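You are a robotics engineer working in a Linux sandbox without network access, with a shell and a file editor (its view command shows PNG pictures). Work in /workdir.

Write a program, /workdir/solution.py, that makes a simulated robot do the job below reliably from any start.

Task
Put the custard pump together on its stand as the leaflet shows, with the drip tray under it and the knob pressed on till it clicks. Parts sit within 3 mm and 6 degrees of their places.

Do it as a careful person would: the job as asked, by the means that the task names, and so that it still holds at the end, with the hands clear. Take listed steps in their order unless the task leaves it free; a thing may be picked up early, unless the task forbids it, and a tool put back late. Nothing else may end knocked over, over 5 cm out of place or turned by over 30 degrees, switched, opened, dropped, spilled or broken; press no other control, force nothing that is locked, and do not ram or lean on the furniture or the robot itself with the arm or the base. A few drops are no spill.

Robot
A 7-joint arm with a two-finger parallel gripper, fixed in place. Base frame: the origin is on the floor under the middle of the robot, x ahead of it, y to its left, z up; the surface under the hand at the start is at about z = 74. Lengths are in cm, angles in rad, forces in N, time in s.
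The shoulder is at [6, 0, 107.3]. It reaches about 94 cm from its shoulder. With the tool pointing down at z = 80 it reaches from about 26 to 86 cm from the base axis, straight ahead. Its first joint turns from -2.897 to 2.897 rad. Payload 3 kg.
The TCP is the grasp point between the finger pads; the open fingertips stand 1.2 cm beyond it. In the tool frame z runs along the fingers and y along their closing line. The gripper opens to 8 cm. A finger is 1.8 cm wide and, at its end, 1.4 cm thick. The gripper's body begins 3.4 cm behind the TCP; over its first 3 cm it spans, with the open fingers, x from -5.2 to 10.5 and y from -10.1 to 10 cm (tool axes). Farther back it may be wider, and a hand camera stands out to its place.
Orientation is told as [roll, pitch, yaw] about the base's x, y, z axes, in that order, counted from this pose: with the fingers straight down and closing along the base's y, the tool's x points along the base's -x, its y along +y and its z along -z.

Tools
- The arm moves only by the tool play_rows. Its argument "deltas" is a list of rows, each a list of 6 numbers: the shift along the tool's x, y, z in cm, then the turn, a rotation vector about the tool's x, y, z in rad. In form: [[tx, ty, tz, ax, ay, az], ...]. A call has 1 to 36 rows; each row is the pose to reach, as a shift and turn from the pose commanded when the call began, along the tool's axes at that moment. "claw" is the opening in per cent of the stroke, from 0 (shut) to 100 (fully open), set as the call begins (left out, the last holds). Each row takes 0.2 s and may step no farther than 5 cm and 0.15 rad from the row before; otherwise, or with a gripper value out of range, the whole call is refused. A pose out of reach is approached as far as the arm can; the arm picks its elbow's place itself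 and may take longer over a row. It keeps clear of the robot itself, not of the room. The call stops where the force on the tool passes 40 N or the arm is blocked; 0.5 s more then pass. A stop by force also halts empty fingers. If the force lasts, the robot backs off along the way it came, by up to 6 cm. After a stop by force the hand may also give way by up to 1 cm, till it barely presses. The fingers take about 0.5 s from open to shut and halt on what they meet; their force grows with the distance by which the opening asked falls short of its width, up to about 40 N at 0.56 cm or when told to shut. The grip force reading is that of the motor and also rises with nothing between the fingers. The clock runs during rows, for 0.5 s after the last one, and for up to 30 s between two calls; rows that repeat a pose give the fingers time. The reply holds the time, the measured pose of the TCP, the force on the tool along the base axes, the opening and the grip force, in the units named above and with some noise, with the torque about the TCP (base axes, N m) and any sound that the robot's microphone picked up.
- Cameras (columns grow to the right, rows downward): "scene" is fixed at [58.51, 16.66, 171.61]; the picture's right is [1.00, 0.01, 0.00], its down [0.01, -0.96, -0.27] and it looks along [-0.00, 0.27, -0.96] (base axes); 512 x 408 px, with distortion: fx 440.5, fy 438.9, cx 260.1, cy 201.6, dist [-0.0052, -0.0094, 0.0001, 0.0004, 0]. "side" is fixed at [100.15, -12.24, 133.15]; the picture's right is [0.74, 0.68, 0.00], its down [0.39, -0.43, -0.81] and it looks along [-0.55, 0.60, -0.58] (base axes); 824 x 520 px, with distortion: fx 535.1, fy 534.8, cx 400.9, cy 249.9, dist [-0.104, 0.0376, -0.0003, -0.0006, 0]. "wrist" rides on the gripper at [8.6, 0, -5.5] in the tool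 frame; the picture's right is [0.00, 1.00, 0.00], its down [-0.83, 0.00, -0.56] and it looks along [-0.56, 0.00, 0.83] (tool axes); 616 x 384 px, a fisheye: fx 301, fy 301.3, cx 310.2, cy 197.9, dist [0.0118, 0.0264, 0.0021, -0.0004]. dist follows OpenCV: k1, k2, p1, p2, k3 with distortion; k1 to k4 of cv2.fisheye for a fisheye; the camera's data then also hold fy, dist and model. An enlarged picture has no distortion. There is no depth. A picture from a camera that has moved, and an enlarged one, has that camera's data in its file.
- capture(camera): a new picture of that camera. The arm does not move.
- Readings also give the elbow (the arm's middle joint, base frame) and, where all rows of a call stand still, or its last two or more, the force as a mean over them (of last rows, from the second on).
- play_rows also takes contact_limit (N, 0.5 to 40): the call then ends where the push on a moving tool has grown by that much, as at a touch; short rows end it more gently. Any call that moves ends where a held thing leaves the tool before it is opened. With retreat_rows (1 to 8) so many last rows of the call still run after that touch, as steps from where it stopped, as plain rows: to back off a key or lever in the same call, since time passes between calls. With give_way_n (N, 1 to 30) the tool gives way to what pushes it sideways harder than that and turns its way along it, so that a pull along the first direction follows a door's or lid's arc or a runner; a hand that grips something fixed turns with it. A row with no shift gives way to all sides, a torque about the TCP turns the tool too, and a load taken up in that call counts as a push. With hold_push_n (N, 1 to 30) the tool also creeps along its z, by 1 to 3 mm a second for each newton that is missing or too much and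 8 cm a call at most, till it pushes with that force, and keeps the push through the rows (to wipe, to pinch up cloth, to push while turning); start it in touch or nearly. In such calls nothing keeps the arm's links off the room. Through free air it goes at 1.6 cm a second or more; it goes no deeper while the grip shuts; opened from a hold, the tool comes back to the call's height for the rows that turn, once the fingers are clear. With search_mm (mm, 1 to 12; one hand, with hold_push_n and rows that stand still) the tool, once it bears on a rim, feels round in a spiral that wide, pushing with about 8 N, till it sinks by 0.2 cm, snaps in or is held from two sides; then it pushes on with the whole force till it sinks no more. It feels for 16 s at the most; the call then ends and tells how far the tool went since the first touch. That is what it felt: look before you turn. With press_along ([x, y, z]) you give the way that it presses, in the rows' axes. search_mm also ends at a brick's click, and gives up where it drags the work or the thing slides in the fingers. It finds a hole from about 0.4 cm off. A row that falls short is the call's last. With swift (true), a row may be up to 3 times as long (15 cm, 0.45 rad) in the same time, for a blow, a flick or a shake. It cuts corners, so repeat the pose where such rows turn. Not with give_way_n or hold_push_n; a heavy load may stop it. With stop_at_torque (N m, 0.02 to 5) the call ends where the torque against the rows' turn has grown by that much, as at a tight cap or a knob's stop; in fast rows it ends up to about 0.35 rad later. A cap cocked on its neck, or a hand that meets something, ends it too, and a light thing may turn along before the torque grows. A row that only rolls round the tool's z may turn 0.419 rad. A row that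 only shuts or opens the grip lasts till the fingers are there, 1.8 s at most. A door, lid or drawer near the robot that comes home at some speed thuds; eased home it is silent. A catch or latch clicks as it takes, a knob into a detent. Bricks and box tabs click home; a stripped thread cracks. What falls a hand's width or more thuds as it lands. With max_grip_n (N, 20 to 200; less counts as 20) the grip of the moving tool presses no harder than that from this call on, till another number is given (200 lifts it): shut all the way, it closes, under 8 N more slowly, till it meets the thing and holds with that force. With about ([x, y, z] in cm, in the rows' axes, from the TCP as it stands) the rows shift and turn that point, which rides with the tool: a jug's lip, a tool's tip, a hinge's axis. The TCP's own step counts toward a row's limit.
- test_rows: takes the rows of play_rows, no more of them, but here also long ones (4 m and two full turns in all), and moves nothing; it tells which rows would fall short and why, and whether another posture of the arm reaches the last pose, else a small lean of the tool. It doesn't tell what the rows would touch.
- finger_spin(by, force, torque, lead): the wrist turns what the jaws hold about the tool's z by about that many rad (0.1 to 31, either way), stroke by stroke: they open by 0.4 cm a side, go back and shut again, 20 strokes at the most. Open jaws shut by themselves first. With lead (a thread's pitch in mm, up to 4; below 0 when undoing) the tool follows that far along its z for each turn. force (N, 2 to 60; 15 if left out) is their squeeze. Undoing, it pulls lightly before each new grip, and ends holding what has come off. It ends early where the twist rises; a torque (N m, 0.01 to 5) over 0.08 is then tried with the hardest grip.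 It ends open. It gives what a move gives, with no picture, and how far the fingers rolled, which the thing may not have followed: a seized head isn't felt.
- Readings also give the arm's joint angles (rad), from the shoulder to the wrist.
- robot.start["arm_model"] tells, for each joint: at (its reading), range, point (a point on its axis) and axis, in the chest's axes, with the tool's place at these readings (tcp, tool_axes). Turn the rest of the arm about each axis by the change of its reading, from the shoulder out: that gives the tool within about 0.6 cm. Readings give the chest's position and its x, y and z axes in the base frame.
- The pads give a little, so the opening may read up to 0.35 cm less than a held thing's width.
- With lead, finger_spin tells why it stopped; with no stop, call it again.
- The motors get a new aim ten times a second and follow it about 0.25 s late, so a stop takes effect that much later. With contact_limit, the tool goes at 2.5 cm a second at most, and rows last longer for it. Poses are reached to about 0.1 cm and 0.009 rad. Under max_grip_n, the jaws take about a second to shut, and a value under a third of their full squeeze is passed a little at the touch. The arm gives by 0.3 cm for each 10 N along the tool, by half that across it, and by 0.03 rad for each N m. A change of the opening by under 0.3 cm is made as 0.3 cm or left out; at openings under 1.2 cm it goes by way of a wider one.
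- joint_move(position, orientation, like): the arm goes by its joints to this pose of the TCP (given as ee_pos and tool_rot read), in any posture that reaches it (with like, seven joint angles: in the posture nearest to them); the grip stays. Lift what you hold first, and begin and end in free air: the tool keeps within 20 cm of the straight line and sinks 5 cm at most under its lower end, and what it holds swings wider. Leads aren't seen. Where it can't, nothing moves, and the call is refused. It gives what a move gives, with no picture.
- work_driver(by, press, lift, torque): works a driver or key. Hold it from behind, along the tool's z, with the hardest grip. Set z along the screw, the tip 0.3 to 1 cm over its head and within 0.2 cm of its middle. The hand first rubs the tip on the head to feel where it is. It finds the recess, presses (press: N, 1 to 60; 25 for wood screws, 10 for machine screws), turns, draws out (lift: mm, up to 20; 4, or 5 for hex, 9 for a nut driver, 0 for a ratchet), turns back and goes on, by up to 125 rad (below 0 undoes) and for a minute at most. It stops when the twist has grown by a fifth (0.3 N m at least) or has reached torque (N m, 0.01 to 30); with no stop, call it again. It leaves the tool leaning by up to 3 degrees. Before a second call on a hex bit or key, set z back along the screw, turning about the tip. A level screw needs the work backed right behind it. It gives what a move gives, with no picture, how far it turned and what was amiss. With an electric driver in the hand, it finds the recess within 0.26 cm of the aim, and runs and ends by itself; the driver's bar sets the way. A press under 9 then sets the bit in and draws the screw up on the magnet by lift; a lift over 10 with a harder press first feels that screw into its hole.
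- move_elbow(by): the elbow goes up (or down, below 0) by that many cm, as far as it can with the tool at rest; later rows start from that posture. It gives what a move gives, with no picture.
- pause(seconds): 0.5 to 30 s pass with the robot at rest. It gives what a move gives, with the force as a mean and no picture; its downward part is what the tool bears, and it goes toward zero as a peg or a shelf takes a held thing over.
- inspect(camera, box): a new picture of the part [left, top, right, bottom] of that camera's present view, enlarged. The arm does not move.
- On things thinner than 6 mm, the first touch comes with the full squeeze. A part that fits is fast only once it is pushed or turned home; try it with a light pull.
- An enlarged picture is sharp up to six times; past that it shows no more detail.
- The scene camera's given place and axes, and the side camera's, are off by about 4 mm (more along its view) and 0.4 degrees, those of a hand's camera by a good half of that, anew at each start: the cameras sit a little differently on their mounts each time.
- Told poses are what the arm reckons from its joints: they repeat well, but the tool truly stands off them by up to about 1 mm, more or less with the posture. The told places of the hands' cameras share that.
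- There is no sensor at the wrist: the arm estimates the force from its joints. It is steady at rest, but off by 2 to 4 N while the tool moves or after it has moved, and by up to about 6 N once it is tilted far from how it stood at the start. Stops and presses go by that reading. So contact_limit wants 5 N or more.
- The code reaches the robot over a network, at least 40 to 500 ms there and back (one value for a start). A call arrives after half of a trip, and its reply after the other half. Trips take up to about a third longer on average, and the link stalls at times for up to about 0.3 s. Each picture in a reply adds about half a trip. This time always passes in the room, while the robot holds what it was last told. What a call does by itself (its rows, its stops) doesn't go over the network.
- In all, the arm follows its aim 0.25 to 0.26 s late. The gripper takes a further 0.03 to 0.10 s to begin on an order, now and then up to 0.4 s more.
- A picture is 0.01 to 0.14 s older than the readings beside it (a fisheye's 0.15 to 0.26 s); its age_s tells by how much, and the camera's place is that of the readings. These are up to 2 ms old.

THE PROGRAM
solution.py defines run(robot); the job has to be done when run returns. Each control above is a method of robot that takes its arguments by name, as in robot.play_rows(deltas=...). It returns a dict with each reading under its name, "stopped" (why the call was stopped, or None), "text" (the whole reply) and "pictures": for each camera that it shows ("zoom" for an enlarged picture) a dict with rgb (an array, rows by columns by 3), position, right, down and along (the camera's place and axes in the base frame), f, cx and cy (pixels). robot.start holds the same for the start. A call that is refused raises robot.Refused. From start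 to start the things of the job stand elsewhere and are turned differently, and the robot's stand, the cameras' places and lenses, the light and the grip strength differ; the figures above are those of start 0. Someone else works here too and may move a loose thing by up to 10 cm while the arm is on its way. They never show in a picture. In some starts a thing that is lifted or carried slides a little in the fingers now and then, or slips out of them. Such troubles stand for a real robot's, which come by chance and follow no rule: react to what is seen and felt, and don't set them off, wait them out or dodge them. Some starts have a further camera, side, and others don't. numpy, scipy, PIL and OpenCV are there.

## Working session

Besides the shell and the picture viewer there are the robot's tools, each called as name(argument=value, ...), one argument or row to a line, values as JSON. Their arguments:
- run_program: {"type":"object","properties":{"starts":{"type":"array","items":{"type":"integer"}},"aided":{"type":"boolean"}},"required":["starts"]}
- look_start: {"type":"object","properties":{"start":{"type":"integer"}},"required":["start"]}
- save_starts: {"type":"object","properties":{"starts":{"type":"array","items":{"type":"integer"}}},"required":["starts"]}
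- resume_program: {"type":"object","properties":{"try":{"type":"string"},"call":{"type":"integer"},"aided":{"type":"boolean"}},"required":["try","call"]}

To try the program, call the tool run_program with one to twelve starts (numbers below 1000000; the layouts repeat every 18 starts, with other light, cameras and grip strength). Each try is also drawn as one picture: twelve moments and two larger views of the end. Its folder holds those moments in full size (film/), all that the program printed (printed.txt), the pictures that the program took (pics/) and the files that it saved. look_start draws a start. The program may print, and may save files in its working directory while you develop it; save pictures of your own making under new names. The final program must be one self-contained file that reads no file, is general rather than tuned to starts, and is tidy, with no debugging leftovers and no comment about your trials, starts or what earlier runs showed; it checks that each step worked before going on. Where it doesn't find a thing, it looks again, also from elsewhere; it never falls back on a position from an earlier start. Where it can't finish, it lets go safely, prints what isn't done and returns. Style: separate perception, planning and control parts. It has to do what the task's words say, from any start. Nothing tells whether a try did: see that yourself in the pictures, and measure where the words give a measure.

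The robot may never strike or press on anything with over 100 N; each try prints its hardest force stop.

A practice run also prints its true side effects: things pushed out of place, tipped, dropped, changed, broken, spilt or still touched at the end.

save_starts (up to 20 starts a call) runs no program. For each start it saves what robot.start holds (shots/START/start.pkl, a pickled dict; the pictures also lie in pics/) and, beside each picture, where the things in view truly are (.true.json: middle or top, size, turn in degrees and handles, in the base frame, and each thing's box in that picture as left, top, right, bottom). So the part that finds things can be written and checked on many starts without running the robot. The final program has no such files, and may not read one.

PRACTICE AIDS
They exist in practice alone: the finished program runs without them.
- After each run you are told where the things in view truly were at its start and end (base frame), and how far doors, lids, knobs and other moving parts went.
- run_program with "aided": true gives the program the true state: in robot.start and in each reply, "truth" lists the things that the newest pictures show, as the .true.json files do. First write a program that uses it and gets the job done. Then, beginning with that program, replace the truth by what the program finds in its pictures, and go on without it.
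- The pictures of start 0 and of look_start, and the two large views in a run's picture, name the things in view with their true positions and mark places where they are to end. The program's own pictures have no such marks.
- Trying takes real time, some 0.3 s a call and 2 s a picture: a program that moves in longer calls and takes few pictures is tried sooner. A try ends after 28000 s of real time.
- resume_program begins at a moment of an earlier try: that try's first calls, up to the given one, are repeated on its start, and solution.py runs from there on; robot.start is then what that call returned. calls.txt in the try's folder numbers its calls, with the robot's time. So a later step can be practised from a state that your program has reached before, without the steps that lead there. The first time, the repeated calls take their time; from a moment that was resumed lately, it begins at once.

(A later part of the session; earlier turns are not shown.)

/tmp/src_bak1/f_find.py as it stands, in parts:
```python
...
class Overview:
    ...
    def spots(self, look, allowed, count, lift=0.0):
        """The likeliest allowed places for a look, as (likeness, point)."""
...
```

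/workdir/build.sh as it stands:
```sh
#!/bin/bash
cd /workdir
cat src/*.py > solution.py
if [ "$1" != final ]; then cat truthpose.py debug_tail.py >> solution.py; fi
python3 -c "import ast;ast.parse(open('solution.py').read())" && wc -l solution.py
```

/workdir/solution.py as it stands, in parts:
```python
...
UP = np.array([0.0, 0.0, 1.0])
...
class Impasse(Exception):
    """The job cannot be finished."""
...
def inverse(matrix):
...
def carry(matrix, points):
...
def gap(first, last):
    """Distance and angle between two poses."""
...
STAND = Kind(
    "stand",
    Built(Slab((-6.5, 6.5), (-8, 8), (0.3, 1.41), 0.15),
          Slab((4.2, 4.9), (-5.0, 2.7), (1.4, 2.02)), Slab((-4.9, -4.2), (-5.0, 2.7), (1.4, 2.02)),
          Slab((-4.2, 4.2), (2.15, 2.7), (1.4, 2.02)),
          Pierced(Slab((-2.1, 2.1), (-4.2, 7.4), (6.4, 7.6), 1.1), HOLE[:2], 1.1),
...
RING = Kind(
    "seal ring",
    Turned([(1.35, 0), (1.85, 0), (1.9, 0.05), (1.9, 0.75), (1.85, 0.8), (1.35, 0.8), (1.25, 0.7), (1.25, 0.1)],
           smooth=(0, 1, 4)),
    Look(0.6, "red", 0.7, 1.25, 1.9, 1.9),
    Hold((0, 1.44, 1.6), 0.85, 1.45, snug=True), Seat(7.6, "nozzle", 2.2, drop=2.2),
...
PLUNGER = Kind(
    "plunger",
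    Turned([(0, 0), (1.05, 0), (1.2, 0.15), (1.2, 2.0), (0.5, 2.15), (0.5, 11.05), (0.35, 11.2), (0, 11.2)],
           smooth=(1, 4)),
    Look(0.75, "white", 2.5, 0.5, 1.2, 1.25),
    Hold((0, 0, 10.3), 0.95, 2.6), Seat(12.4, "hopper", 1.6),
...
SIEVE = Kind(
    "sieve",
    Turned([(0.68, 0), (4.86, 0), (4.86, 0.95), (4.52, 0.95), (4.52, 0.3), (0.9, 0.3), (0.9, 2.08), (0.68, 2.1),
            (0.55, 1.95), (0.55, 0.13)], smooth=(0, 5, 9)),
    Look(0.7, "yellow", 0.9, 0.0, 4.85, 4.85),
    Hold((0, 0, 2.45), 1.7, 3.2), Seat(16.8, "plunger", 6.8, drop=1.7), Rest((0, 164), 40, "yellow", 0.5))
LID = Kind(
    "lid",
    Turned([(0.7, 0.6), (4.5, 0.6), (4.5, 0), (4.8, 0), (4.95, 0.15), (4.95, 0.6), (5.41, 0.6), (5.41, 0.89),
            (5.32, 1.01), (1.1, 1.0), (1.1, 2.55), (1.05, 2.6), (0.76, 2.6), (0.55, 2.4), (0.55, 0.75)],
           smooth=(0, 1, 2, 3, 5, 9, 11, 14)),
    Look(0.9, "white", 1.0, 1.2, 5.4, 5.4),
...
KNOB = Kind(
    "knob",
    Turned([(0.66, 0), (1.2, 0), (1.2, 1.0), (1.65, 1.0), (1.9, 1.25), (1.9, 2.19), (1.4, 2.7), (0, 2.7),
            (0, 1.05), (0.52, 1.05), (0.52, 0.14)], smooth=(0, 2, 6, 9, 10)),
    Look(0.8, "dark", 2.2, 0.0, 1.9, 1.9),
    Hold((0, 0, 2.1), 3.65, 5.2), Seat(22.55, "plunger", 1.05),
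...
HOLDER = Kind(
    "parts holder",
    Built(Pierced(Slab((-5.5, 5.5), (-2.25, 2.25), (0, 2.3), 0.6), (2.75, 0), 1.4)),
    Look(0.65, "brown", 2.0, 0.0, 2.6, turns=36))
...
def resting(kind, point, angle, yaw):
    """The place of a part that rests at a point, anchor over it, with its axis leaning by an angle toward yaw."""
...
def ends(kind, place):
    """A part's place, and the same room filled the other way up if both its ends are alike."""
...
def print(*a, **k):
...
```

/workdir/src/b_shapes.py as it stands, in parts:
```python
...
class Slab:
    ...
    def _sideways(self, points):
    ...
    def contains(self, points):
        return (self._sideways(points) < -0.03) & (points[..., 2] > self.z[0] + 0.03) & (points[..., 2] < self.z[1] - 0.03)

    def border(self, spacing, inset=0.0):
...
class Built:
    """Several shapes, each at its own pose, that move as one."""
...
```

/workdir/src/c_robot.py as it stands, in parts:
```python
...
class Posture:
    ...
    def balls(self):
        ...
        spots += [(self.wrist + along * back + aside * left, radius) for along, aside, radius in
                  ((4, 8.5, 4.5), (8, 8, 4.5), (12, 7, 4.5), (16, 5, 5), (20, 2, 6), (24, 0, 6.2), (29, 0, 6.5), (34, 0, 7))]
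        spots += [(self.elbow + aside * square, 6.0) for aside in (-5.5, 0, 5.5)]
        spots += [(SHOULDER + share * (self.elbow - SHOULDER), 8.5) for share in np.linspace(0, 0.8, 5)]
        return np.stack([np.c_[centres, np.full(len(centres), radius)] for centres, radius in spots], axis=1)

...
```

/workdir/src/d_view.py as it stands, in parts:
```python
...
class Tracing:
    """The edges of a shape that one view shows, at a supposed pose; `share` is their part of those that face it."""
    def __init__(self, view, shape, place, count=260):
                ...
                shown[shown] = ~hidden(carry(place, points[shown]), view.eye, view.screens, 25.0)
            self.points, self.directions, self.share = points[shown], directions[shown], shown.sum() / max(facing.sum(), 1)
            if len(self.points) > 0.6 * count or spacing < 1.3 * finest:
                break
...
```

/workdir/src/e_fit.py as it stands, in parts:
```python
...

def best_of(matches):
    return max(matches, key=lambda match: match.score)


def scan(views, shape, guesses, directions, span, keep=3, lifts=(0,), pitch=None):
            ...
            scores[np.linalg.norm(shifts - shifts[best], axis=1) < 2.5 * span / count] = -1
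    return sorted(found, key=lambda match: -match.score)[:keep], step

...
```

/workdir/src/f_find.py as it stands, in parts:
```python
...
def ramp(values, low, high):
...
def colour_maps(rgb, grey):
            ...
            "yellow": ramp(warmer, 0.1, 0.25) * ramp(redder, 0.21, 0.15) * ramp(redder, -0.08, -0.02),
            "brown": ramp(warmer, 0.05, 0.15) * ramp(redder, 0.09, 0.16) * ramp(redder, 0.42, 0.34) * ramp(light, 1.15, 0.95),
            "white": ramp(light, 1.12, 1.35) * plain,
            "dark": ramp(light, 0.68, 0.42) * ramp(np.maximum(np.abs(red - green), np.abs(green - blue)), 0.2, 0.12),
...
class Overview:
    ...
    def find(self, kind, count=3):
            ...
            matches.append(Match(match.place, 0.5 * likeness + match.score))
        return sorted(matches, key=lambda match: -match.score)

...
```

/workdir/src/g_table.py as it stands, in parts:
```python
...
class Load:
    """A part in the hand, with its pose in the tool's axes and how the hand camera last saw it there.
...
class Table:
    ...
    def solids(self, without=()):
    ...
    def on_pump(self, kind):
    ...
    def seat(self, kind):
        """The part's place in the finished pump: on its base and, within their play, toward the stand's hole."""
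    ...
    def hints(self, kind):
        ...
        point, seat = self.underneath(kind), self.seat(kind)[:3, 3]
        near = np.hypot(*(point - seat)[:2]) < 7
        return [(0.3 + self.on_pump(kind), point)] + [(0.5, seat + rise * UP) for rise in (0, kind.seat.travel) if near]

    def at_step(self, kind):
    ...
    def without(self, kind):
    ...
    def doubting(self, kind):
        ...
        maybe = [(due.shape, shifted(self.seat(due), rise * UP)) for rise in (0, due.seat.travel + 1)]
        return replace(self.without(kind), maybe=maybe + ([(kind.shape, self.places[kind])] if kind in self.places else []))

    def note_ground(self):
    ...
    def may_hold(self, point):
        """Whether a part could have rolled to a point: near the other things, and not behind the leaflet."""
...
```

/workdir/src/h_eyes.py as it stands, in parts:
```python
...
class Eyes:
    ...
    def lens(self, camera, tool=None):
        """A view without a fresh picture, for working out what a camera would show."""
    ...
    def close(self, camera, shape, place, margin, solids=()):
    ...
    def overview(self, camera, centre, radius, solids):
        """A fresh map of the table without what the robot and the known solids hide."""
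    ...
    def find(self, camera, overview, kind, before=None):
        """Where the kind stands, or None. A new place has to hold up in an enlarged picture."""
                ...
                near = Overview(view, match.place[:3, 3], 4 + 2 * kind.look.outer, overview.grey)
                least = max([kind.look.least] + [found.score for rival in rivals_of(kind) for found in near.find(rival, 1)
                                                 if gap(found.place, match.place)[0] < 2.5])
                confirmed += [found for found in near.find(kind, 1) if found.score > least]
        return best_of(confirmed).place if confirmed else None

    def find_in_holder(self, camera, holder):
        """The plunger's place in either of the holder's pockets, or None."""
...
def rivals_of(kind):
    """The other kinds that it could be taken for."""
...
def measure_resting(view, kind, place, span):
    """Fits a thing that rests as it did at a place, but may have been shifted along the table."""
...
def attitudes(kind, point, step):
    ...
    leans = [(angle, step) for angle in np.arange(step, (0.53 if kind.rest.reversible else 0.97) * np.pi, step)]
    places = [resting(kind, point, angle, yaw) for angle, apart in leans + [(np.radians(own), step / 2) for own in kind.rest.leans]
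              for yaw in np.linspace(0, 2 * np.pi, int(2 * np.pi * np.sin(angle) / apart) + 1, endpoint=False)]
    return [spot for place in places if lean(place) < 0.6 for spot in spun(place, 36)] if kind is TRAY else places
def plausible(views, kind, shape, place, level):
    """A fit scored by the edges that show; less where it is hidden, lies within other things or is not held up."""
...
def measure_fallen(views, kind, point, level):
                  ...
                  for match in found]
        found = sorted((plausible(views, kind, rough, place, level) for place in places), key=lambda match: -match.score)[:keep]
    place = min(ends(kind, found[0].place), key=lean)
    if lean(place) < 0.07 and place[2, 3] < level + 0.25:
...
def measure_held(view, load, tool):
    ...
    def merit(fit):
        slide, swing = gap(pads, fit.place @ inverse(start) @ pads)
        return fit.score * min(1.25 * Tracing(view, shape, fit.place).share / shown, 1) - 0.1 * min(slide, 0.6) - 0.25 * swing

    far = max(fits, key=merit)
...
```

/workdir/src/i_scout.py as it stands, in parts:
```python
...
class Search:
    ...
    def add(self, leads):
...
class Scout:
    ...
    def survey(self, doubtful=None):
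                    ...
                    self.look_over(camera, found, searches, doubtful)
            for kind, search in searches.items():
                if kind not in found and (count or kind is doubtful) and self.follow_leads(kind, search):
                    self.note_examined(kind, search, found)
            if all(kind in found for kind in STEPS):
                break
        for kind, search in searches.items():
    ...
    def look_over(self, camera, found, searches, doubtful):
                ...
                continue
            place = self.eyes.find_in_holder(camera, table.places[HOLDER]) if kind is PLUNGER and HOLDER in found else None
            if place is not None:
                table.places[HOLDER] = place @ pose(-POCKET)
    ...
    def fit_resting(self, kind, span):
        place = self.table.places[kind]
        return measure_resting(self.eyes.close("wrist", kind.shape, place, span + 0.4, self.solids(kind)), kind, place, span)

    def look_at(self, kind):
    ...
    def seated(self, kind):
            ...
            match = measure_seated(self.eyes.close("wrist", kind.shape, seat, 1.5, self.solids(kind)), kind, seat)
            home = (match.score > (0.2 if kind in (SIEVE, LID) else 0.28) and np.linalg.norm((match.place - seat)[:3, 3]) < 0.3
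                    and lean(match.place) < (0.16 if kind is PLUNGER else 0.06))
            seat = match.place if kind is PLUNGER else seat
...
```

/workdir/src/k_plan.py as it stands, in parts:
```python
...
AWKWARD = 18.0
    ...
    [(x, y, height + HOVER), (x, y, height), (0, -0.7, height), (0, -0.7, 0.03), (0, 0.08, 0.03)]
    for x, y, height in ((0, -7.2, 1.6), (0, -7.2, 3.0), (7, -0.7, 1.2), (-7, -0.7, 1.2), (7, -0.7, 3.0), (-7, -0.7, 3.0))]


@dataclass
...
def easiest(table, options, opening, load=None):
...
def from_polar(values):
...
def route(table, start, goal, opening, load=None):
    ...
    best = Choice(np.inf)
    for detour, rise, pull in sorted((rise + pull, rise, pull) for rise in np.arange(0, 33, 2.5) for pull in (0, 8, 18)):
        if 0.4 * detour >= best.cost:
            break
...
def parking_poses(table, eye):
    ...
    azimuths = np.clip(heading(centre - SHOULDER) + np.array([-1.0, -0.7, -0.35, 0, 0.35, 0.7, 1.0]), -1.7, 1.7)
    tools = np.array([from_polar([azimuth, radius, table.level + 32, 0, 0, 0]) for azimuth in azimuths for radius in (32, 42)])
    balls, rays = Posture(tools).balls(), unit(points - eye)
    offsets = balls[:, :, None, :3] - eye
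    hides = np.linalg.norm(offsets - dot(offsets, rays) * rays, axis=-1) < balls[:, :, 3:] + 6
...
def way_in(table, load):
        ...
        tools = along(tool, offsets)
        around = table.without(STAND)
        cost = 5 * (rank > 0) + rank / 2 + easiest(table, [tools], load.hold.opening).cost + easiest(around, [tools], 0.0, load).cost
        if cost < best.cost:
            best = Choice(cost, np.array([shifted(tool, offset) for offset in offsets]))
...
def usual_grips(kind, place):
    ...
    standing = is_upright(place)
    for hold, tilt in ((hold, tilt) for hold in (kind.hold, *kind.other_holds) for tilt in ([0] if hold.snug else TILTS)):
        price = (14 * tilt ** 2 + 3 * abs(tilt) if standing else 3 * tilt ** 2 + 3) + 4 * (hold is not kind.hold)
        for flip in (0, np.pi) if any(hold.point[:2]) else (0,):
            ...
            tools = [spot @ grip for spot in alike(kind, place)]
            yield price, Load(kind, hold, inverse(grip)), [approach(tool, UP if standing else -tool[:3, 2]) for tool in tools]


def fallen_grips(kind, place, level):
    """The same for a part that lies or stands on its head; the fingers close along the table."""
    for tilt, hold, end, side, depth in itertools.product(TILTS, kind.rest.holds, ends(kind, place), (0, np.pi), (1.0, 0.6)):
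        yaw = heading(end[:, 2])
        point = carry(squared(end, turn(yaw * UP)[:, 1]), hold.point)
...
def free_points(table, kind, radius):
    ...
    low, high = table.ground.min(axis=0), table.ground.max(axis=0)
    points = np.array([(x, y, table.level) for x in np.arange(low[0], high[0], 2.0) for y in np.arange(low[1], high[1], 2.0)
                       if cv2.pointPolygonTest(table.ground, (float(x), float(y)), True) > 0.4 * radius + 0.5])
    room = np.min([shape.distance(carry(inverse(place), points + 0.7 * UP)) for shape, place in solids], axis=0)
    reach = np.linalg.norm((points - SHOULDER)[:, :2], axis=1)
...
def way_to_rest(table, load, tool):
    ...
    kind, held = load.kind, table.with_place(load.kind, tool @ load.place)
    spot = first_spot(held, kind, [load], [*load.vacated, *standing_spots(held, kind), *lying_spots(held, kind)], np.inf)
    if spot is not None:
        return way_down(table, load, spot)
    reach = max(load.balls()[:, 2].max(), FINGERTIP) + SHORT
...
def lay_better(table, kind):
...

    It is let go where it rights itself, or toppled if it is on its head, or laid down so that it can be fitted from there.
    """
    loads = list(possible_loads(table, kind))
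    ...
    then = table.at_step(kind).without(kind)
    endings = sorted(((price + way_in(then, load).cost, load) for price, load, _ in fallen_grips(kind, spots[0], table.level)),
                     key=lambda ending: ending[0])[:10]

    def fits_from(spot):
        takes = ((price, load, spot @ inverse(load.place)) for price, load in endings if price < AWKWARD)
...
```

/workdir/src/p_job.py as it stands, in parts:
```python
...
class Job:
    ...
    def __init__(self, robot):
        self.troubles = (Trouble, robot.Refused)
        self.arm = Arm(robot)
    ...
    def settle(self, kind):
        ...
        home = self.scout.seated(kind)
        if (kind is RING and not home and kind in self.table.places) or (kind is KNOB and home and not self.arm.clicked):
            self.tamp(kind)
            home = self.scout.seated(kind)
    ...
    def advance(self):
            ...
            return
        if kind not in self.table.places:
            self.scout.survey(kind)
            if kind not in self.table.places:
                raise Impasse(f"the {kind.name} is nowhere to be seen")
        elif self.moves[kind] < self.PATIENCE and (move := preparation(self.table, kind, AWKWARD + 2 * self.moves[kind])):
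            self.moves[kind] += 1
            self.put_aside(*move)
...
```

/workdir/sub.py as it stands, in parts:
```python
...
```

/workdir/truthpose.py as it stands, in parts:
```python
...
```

```bash
cd /workdir && cp -r src src_before_tidy && cat > /tmp/tidy.py <<'EOF'
import sys; sys.path.insert(0,'/workdir')
from sub import sub
sub('b_shapes.py', """        return (self._sideways(points) < -0.03) & (points[..., 2] > self.z[0] + 0.03) & (points[..., 2] < self.z[1] - 0.03)
""", """        height = points[..., 2]
        return (self._sideways(points) < -0.03) & (height > self.z[0] + 0.03) & (height < self.z[1] - 0.03)
""")
sub('c_robot.py', """                  ((4, 8.5, 4.5), (8, 8, 4.5), (12, 7, 4.5), (16, 5, 5), (20, 2, 6), (24, 0, 6.2), (29, 0, 6.5), (34, 0, 7))]
""", """                  ((4, 8.5, 4.5), (8, 8, 4.5), (12, 7, 4.5), (16, 5, 5),
                   (20, 2, 6), (24, 0, 6.2), (29, 0, 6.5), (34, 0, 7))]
""")
sub('d_view.py', """            self.points, self.directions, self.share = points[shown], directions[shown], shown.sum() / max(facing.sum(), 1)
""", """            self.points, self.directions = points[shown], directions[shown]
            self.share = shown.sum() / max(facing.sum(), 1)
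""")
sub('f_find.py', """            "brown": ramp(warmer, 0.05, 0.15) * ramp(redder, 0.09, 0.16) * ramp(redder, 0.42, 0.34) * ramp(light, 1.15, 0.95),
""", """            "brown": (ramp(warmer, 0.05, 0.15) * ramp(redder, 0.09, 0.16) * ramp(redder, 0.42, 0.34)
                      * ramp(light, 1.15, 0.95)),
""")
sub('g_table.py', """        near = np.hypot(*(point - seat)[:2]) < 7
        return [(0.3 + self.on_pump(kind), point)] + [(0.5, seat + rise * UP) for rise in (0, kind.seat.travel) if near]
""", """        rises = (0, kind.seat.travel) if np.hypot(*(point - seat)[:2]) < 7 else ()
        return [(0.3 + self.on_pump(kind), point)] + [(0.5, seat + rise * UP) for rise in rises]
""")
sub('g_table.py', """        return replace(self.without(kind), maybe=maybe + ([(kind.shape, self.places[kind])] if kind in self.places else []))
""", """        if kind in self.places:
            maybe.append((kind.shape, self.places[kind]))
        return replace(self.without(kind), maybe=maybe)
""")
sub('h_eyes.py', """                least = max([kind.look.least] + [found.score for rival in rivals_of(kind) for found in near.find(rival, 1)
                                                 if gap(found.place, match.place)[0] < 2.5])
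                confirmed += [found for found in near.find(kind, 1) if found.score > least]
""", """                rivals = [found.score for rival in rivals_of(kind) for found in near.find(rival, 1)
                          if gap(found.place, match.place)[0] < 2.5]
                confirmed += [found for found in near.find(kind, 1) if found.score > max([kind.look.least, *rivals])]
""")
sub('h_eyes.py', """    places = [resting(kind, point, angle, yaw) for angle, apart in leans + [(np.radians(own), step / 2) for own in kind.rest.leans]
""", """    leans += [(np.radians(own), step / 2) for own in kind.rest.leans]
    places = [resting(kind, point, angle, yaw) for angle, apart in leans
""")
sub('h_eyes.py', """        found = sorted((plausible(views, kind, rough, place, level) for place in places), key=lambda match: -match.score)[:keep]
""", """        found = ranked(plausible(views, kind, rough, place, level) for place in places)[:keep]
""")
sub('e_fit.py', """def best_of(matches):
    return max(matches, key=lambda match: match.score)
""", """def ranked(matches):
    return sorted(matches, key=lambda match: -match.score)


def best_of(matches):
    return ranked(matches)[0]
""")
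sub('e_fit.py', "    return sorted(found, key=lambda match: -match.score)[:keep], step", "    return ranked(found)[:keep], step")
sub('f_find.py', "        return sorted(matches, key=lambda match: -match.score)", "        return ranked(matches)")
sub('h_eyes.py', """        return fit.score * min(1.25 * Tracing(view, shape, fit.place).share / shown, 1) - 0.1 * min(slide, 0.6) - 0.25 * swing
""", """        in_view = min(1.25 * Tracing(view, shape, fit.place).share / shown, 1)
        return fit.score * in_view - 0.1 * min(slide, 0.6) - 0.25 * swing
""")
sub('i_scout.py', """            place = self.eyes.find_in_holder(camera, table.places[HOLDER]) if kind is PLUNGER and HOLDER in found else None
""", """            pocketed = kind is PLUNGER and HOLDER in found
            place = self.eyes.find_in_holder(camera, table.places[HOLDER]) if pocketed else None
""")
sub('i_scout.py', """        for kind, search in searches.items():
            if kind not in found:
                strays = overview.strays(kind, Built(*solids), self.eyes.lens(camera) if camera in self.eyes.fixed else None)
                search.add([lead for lead in strays if table.may_hold(lead[1])])
""", """        earlier = self.eyes.lens(camera) if camera in self.eyes.fixed else None
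        for kind, search in searches.items():
            if kind not in found:
                search.add([lead for lead in overview.strays(kind, Built(*solids), earlier) if table.may_hold(lead[1])])
""")
sub('i_scout.py', """        return measure_resting(self.eyes.close("wrist", kind.shape, place, span + 0.4, self.solids(kind)), kind, place, span)
""", """        view = self.eyes.close("wrist", kind.shape, place, span + 0.4, self.solids(kind))
        return measure_resting(view, kind, place, span)
""")
sub('i_scout.py', """            home = (match.score > (0.2 if kind in (SIEVE, LID) else 0.28) and np.linalg.norm((match.place - seat)[:3, 3]) < 0.3
""", """            home = (match.score > (0.2 if kind in (SIEVE, LID) else 0.28) and gap(match.place, seat)[0] < 0.3
""")
sub('k_plan.py', """    for x, y, height in ((0, -7.2, 1.6), (0, -7.2, 3.0), (7, -0.7, 1.2), (-7, -0.7, 1.2), (7, -0.7, 3.0), (-7, -0.7, 3.0))]
""", """    for x, y, height in ((0, -7.2, 1.6), (0, -7.2, 3.0), (7, -0.7, 1.2), (-7, -0.7, 1.2),
                         (7, -0.7, 3.0), (-7, -0.7, 3.0))]
""")
sub('k_plan.py', """    for detour, rise, pull in sorted((rise + pull, rise, pull) for rise in np.arange(0, 33, 2.5) for pull in (0, 8, 18)):
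""", """    detours = sorted((rise + pull, rise, pull) for rise in np.arange(0, 33, 2.5) for pull in (0, 8, 18))
    for detour, rise, pull in detours:
""")
sub('k_plan.py', """    tools = np.array([from_polar([azimuth, radius, table.level + 32, 0, 0, 0]) for azimuth in azimuths for radius in (32, 42)])
""", """    tools = np.array([from_polar([azimuth, radius, table.level + 32, 0, 0, 0])
                      for azimuth in azimuths for radius in (32, 42)])
""")
sub('k_plan.py', """        around = table.without(STAND)
        cost = 5 * (rank > 0) + rank / 2 + easiest(table, [tools], load.hold.opening).cost + easiest(around, [tools], 0.0, load).cost
""", """        cost = (5 * (rank > 0) + rank / 2 + easiest(table, [tools], load.hold.opening).cost
                + easiest(table.without(STAND), [tools], 0.0, load).cost)
""")
sub('k_plan.py', """    for hold, tilt in ((hold, tilt) for hold in (kind.hold, *kind.other_holds) for tilt in ([0] if hold.snug else TILTS)):
""", """    for hold, tilt in itertools.product((kind.hold, *kind.other_holds), TILTS):
        if hold.snug and tilt:
            continue
""")
sub('k_plan.py', """            yield price, Load(kind, hold, inverse(grip)), [approach(tool, UP if standing else -tool[:3, 2]) for tool in tools]
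""", """            yield (price, Load(kind, hold, inverse(grip)),
                   [approach(tool, UP if standing else -tool[:3, 2]) for tool in tools])
""")
sub('k_plan.py', """    for tilt, hold, end, side, depth in itertools.product(TILTS, kind.rest.holds, ends(kind, place), (0, np.pi), (1.0, 0.6)):
""", """    ways = itertools.product(TILTS, kind.rest.holds, ends(kind, place), (0, np.pi), (1.0, 0.6))
    for tilt, hold, end, side, depth in ways:
""")
sub('k_plan.py', """    points = np.array([(x, y, table.level) for x in np.arange(low[0], high[0], 2.0) for y in np.arange(low[1], high[1], 2.0)
""", """    points = np.array([(x, y, table.level)
                       for x in np.arange(low[0], high[0], 2.0) for y in np.arange(low[1], high[1], 2.0)
""")
sub('k_plan.py', """    spot = first_spot(held, kind, [load], [*load.vacated, *standing_spots(held, kind), *lying_spots(held, kind)], np.inf)
    if spot is not None:
""", """    spots = [*load.vacated, *standing_spots(held, kind), *lying_spots(held, kind)]
    if (spot := first_spot(held, kind, [load], spots, np.inf)) is not None:
""")
sub('k_plan.py', """    It is let go where it rights itself, or toppled if it is on its head, or laid down so that it can be fitted from there.
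""", """    It is let go where it rights itself, or toppled if it is on its head, or laid so that it can be fitted from there.
""")
sub('k_plan.py', """    endings = sorted(((price + way_in(then, load).cost, load) for price, load, _ in fallen_grips(kind, spots[0], table.level)),
                     key=lambda ending: ending[0])[:10]
""", """    endings = sorted(((price + way_in(then, load).cost, load)
                      for price, load, _ in fallen_grips(kind, spots[0], table.level)),
                     key=lambda ending: ending[0])[:10]
""")
sub('p_job.py', """        if (kind is RING and not home and kind in self.table.places) or (kind is KNOB and home and not self.arm.clicked):
""", """        stuck = kind is RING and not home and kind in self.table.places
        if stuck or (kind is KNOB and home and not self.arm.clicked):
""")
sub('p_job.py', """        if kind not in self.table.places:
            self.scout.survey(kind)
            if kind not in self.table.places:
                raise Impasse(f"the {kind.name} is nowhere to be seen")
        elif self.moves[kind] < self.PATIENCE and (move := preparation(self.table, kind, AWKWARD + 2 * self.moves[kind])):
""", """        bearable = AWKWARD + 2 * self.moves[kind]
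        if kind not in self.table.places:
            self.scout.survey(kind)
            if kind not in self.table.places:
                raise Impasse(f"the {kind.name} is nowhere to be seen")
        elif self.moves[kind] < self.PATIENCE and (move := preparation(self.table, kind, bearable)):
""")
sub('p_job.py', "self.troubles = (Trouble, robot.Refused)", "self.troubles = (Trouble, robot.Refused, np.linalg.LinAlgError, cv2.error)")
EOF
python3 /tmp/tidy.py && ./build.sh final && awk 'length > 120' solution.py | wc -l
cat > /tmp/lint.py <<'EOF'
import ast, re, collections, builtins
src = open('/workdir/solution.py').read(); tree = ast.parse(src)
words = collections.Counter()
for n in ast.walk(tree):
    if isinstance(n, ast.Name) and isinstance(n.ctx, ast.Load): words[n.id] += 1
    if isinstance(n, ast.Attribute) and isinstance(n.ctx, ast.Load): words[n.attr] += 1
for n in ast.walk(tree):
    if isinstance(n, (ast.FunctionDef, ast.ClassDef)) and not words[n.name] and not n.name.startswith('__'): print('unused def', n.name)
    if isinstance(n, ast.Attribute) and isinstance(n.ctx, ast.Store) and not words[n.attr]: print('unused attr', n.attr)
    if isinstance(n, (ast.Import, ast.ImportFrom)):
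        for a in n.names:
            if not words[a.asname or a.name]: print('unused import', a.name)
    if isinstance(n, ast.FunctionDef):
        loads = {m.id for m in ast.walk(n) if isinstance(m, ast.Name) and isinstance(m.ctx, ast.Load)}
        stores = {m.id for m in ast.walk(n) if isinstance(m, ast.Name) and isinstance(m.ctx, ast.Store)} | {a.arg for a in n.args.args}
        for s in stores - loads - {'_', 'self'}: print('unused local', n.name, s)
for n in tree.body + [m for c in tree.body if isinstance(c, ast.ClassDef) for m in c.body]:
    if isinstance(n, (ast.Assign, ast.AnnAssign)):
        for m in ast.walk(n):
            if isinstance(m, ast.Name) and isinstance(m.ctx, ast.Store) and not words[m.id]: print('unused const', m.id)
import symtable
g = {}; exec(compile(src, 's', 'exec'), g)
def walk(t):
    for s in t.get_symbols():
        if s.is_global() and s.is_referenced() and s.get_name() not in g and not hasattr(builtins, s.get_name()): print('undefined', t.get_name(), s.get_name())
    for c in t.get_children(): walk(c)
walk(symtable.symtable(src, 's', 'exec'))
for i, l in enumerate(src.split('\n'), 1):
    if re.search(r'truth|open\(|pickle|debug|TODO|trial|\bprint\(', l): print(i, l.strip()[:110])
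print('blank runs', [m.start() for m in re.finditer(r'\n\n\n\n', src)], [src[:m.start()].count('\n') for m in re.finditer(r'[^\n=]\n\n(def |class |# ===)', src)])
EOF
python3 /tmp/lint.py
```

```text
2514 solution.py
1
unused local edges eye
unused local edges eye
unused local edges spacing
undefined top x
undefined top y
undefined top height
876 trial, spots = unpack(scaled * spread)
879 local = carry(inverse(tracing.view.told @ trial) @ spot, tracing.points * (1 + scaled[9] * spread[9]))
2492 print(f"Looking again: {trouble}.")
2503 print(f"While withdrawing: {trouble}.")
2511 print(f"Stopping: {reason}.")
2514 print(f"Not done: fitting the {', '.join(left)}." if left else "The pump is assembled and the knob has clicked
blank runs [48229] [327, 628, 887]
```

```bash
cd /workdir && awk 'length > 120 {print FNR": "$0}' solution.py; python3 - <<'EOF'
import glob
fs = sorted(glob.glob('/workdir/src/*.py'))
for i, f in enumerate(fs):
    s = open(f).read().strip('\n') + '\n'
    open(f, 'w').write(('\n\n' if i else '') + s)
EOF
./build.sh final; python3 /tmp/lint.py | tail -1
```

```text
2089:             fitting_cost(after, moved) < limit and (moved is for_kind or graspable(after, for_kind)) for after in afters)
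2516 solution.py
blank runs [] []
```

```bash
cd /workdir && python3 - <<'EOF'
from sub import sub
sub('k_plan.py', """            fitting_cost(after, moved) < limit and (moved is for_kind or graspable(after, for_kind)) for after in afters)
""", """            fitting_cost(after, moved) < limit and (moved is for_kind or graspable(after, for_kind))
            for after in afters)
""")
sub('e_fit.py', "trial, spots = unpack", "correction, spots = unpack")
sub('e_fit.py', """                local = carry(inverse(tracing.view.told @ trial) @ spot, tracing.points * (1 + scaled[9] * spread[9]))
""", """                points = tracing.points * (1 + scaled[9] * spread[9])
                local = carry(inverse(tracing.view.told @ correction) @ spot, points)
""")
EOF
./build.sh final; awk 'length > 120' solution.py | wc -l; python3 /tmp/lint.py | grep -v print; cp solution.py /tmp/final_v1.py
```

```text
2518 solution.py
0
unused local edges eye
unused local edges eye
unused local edges spacing
undefined top x
undefined top y
undefined top height
blank runs [] []
```

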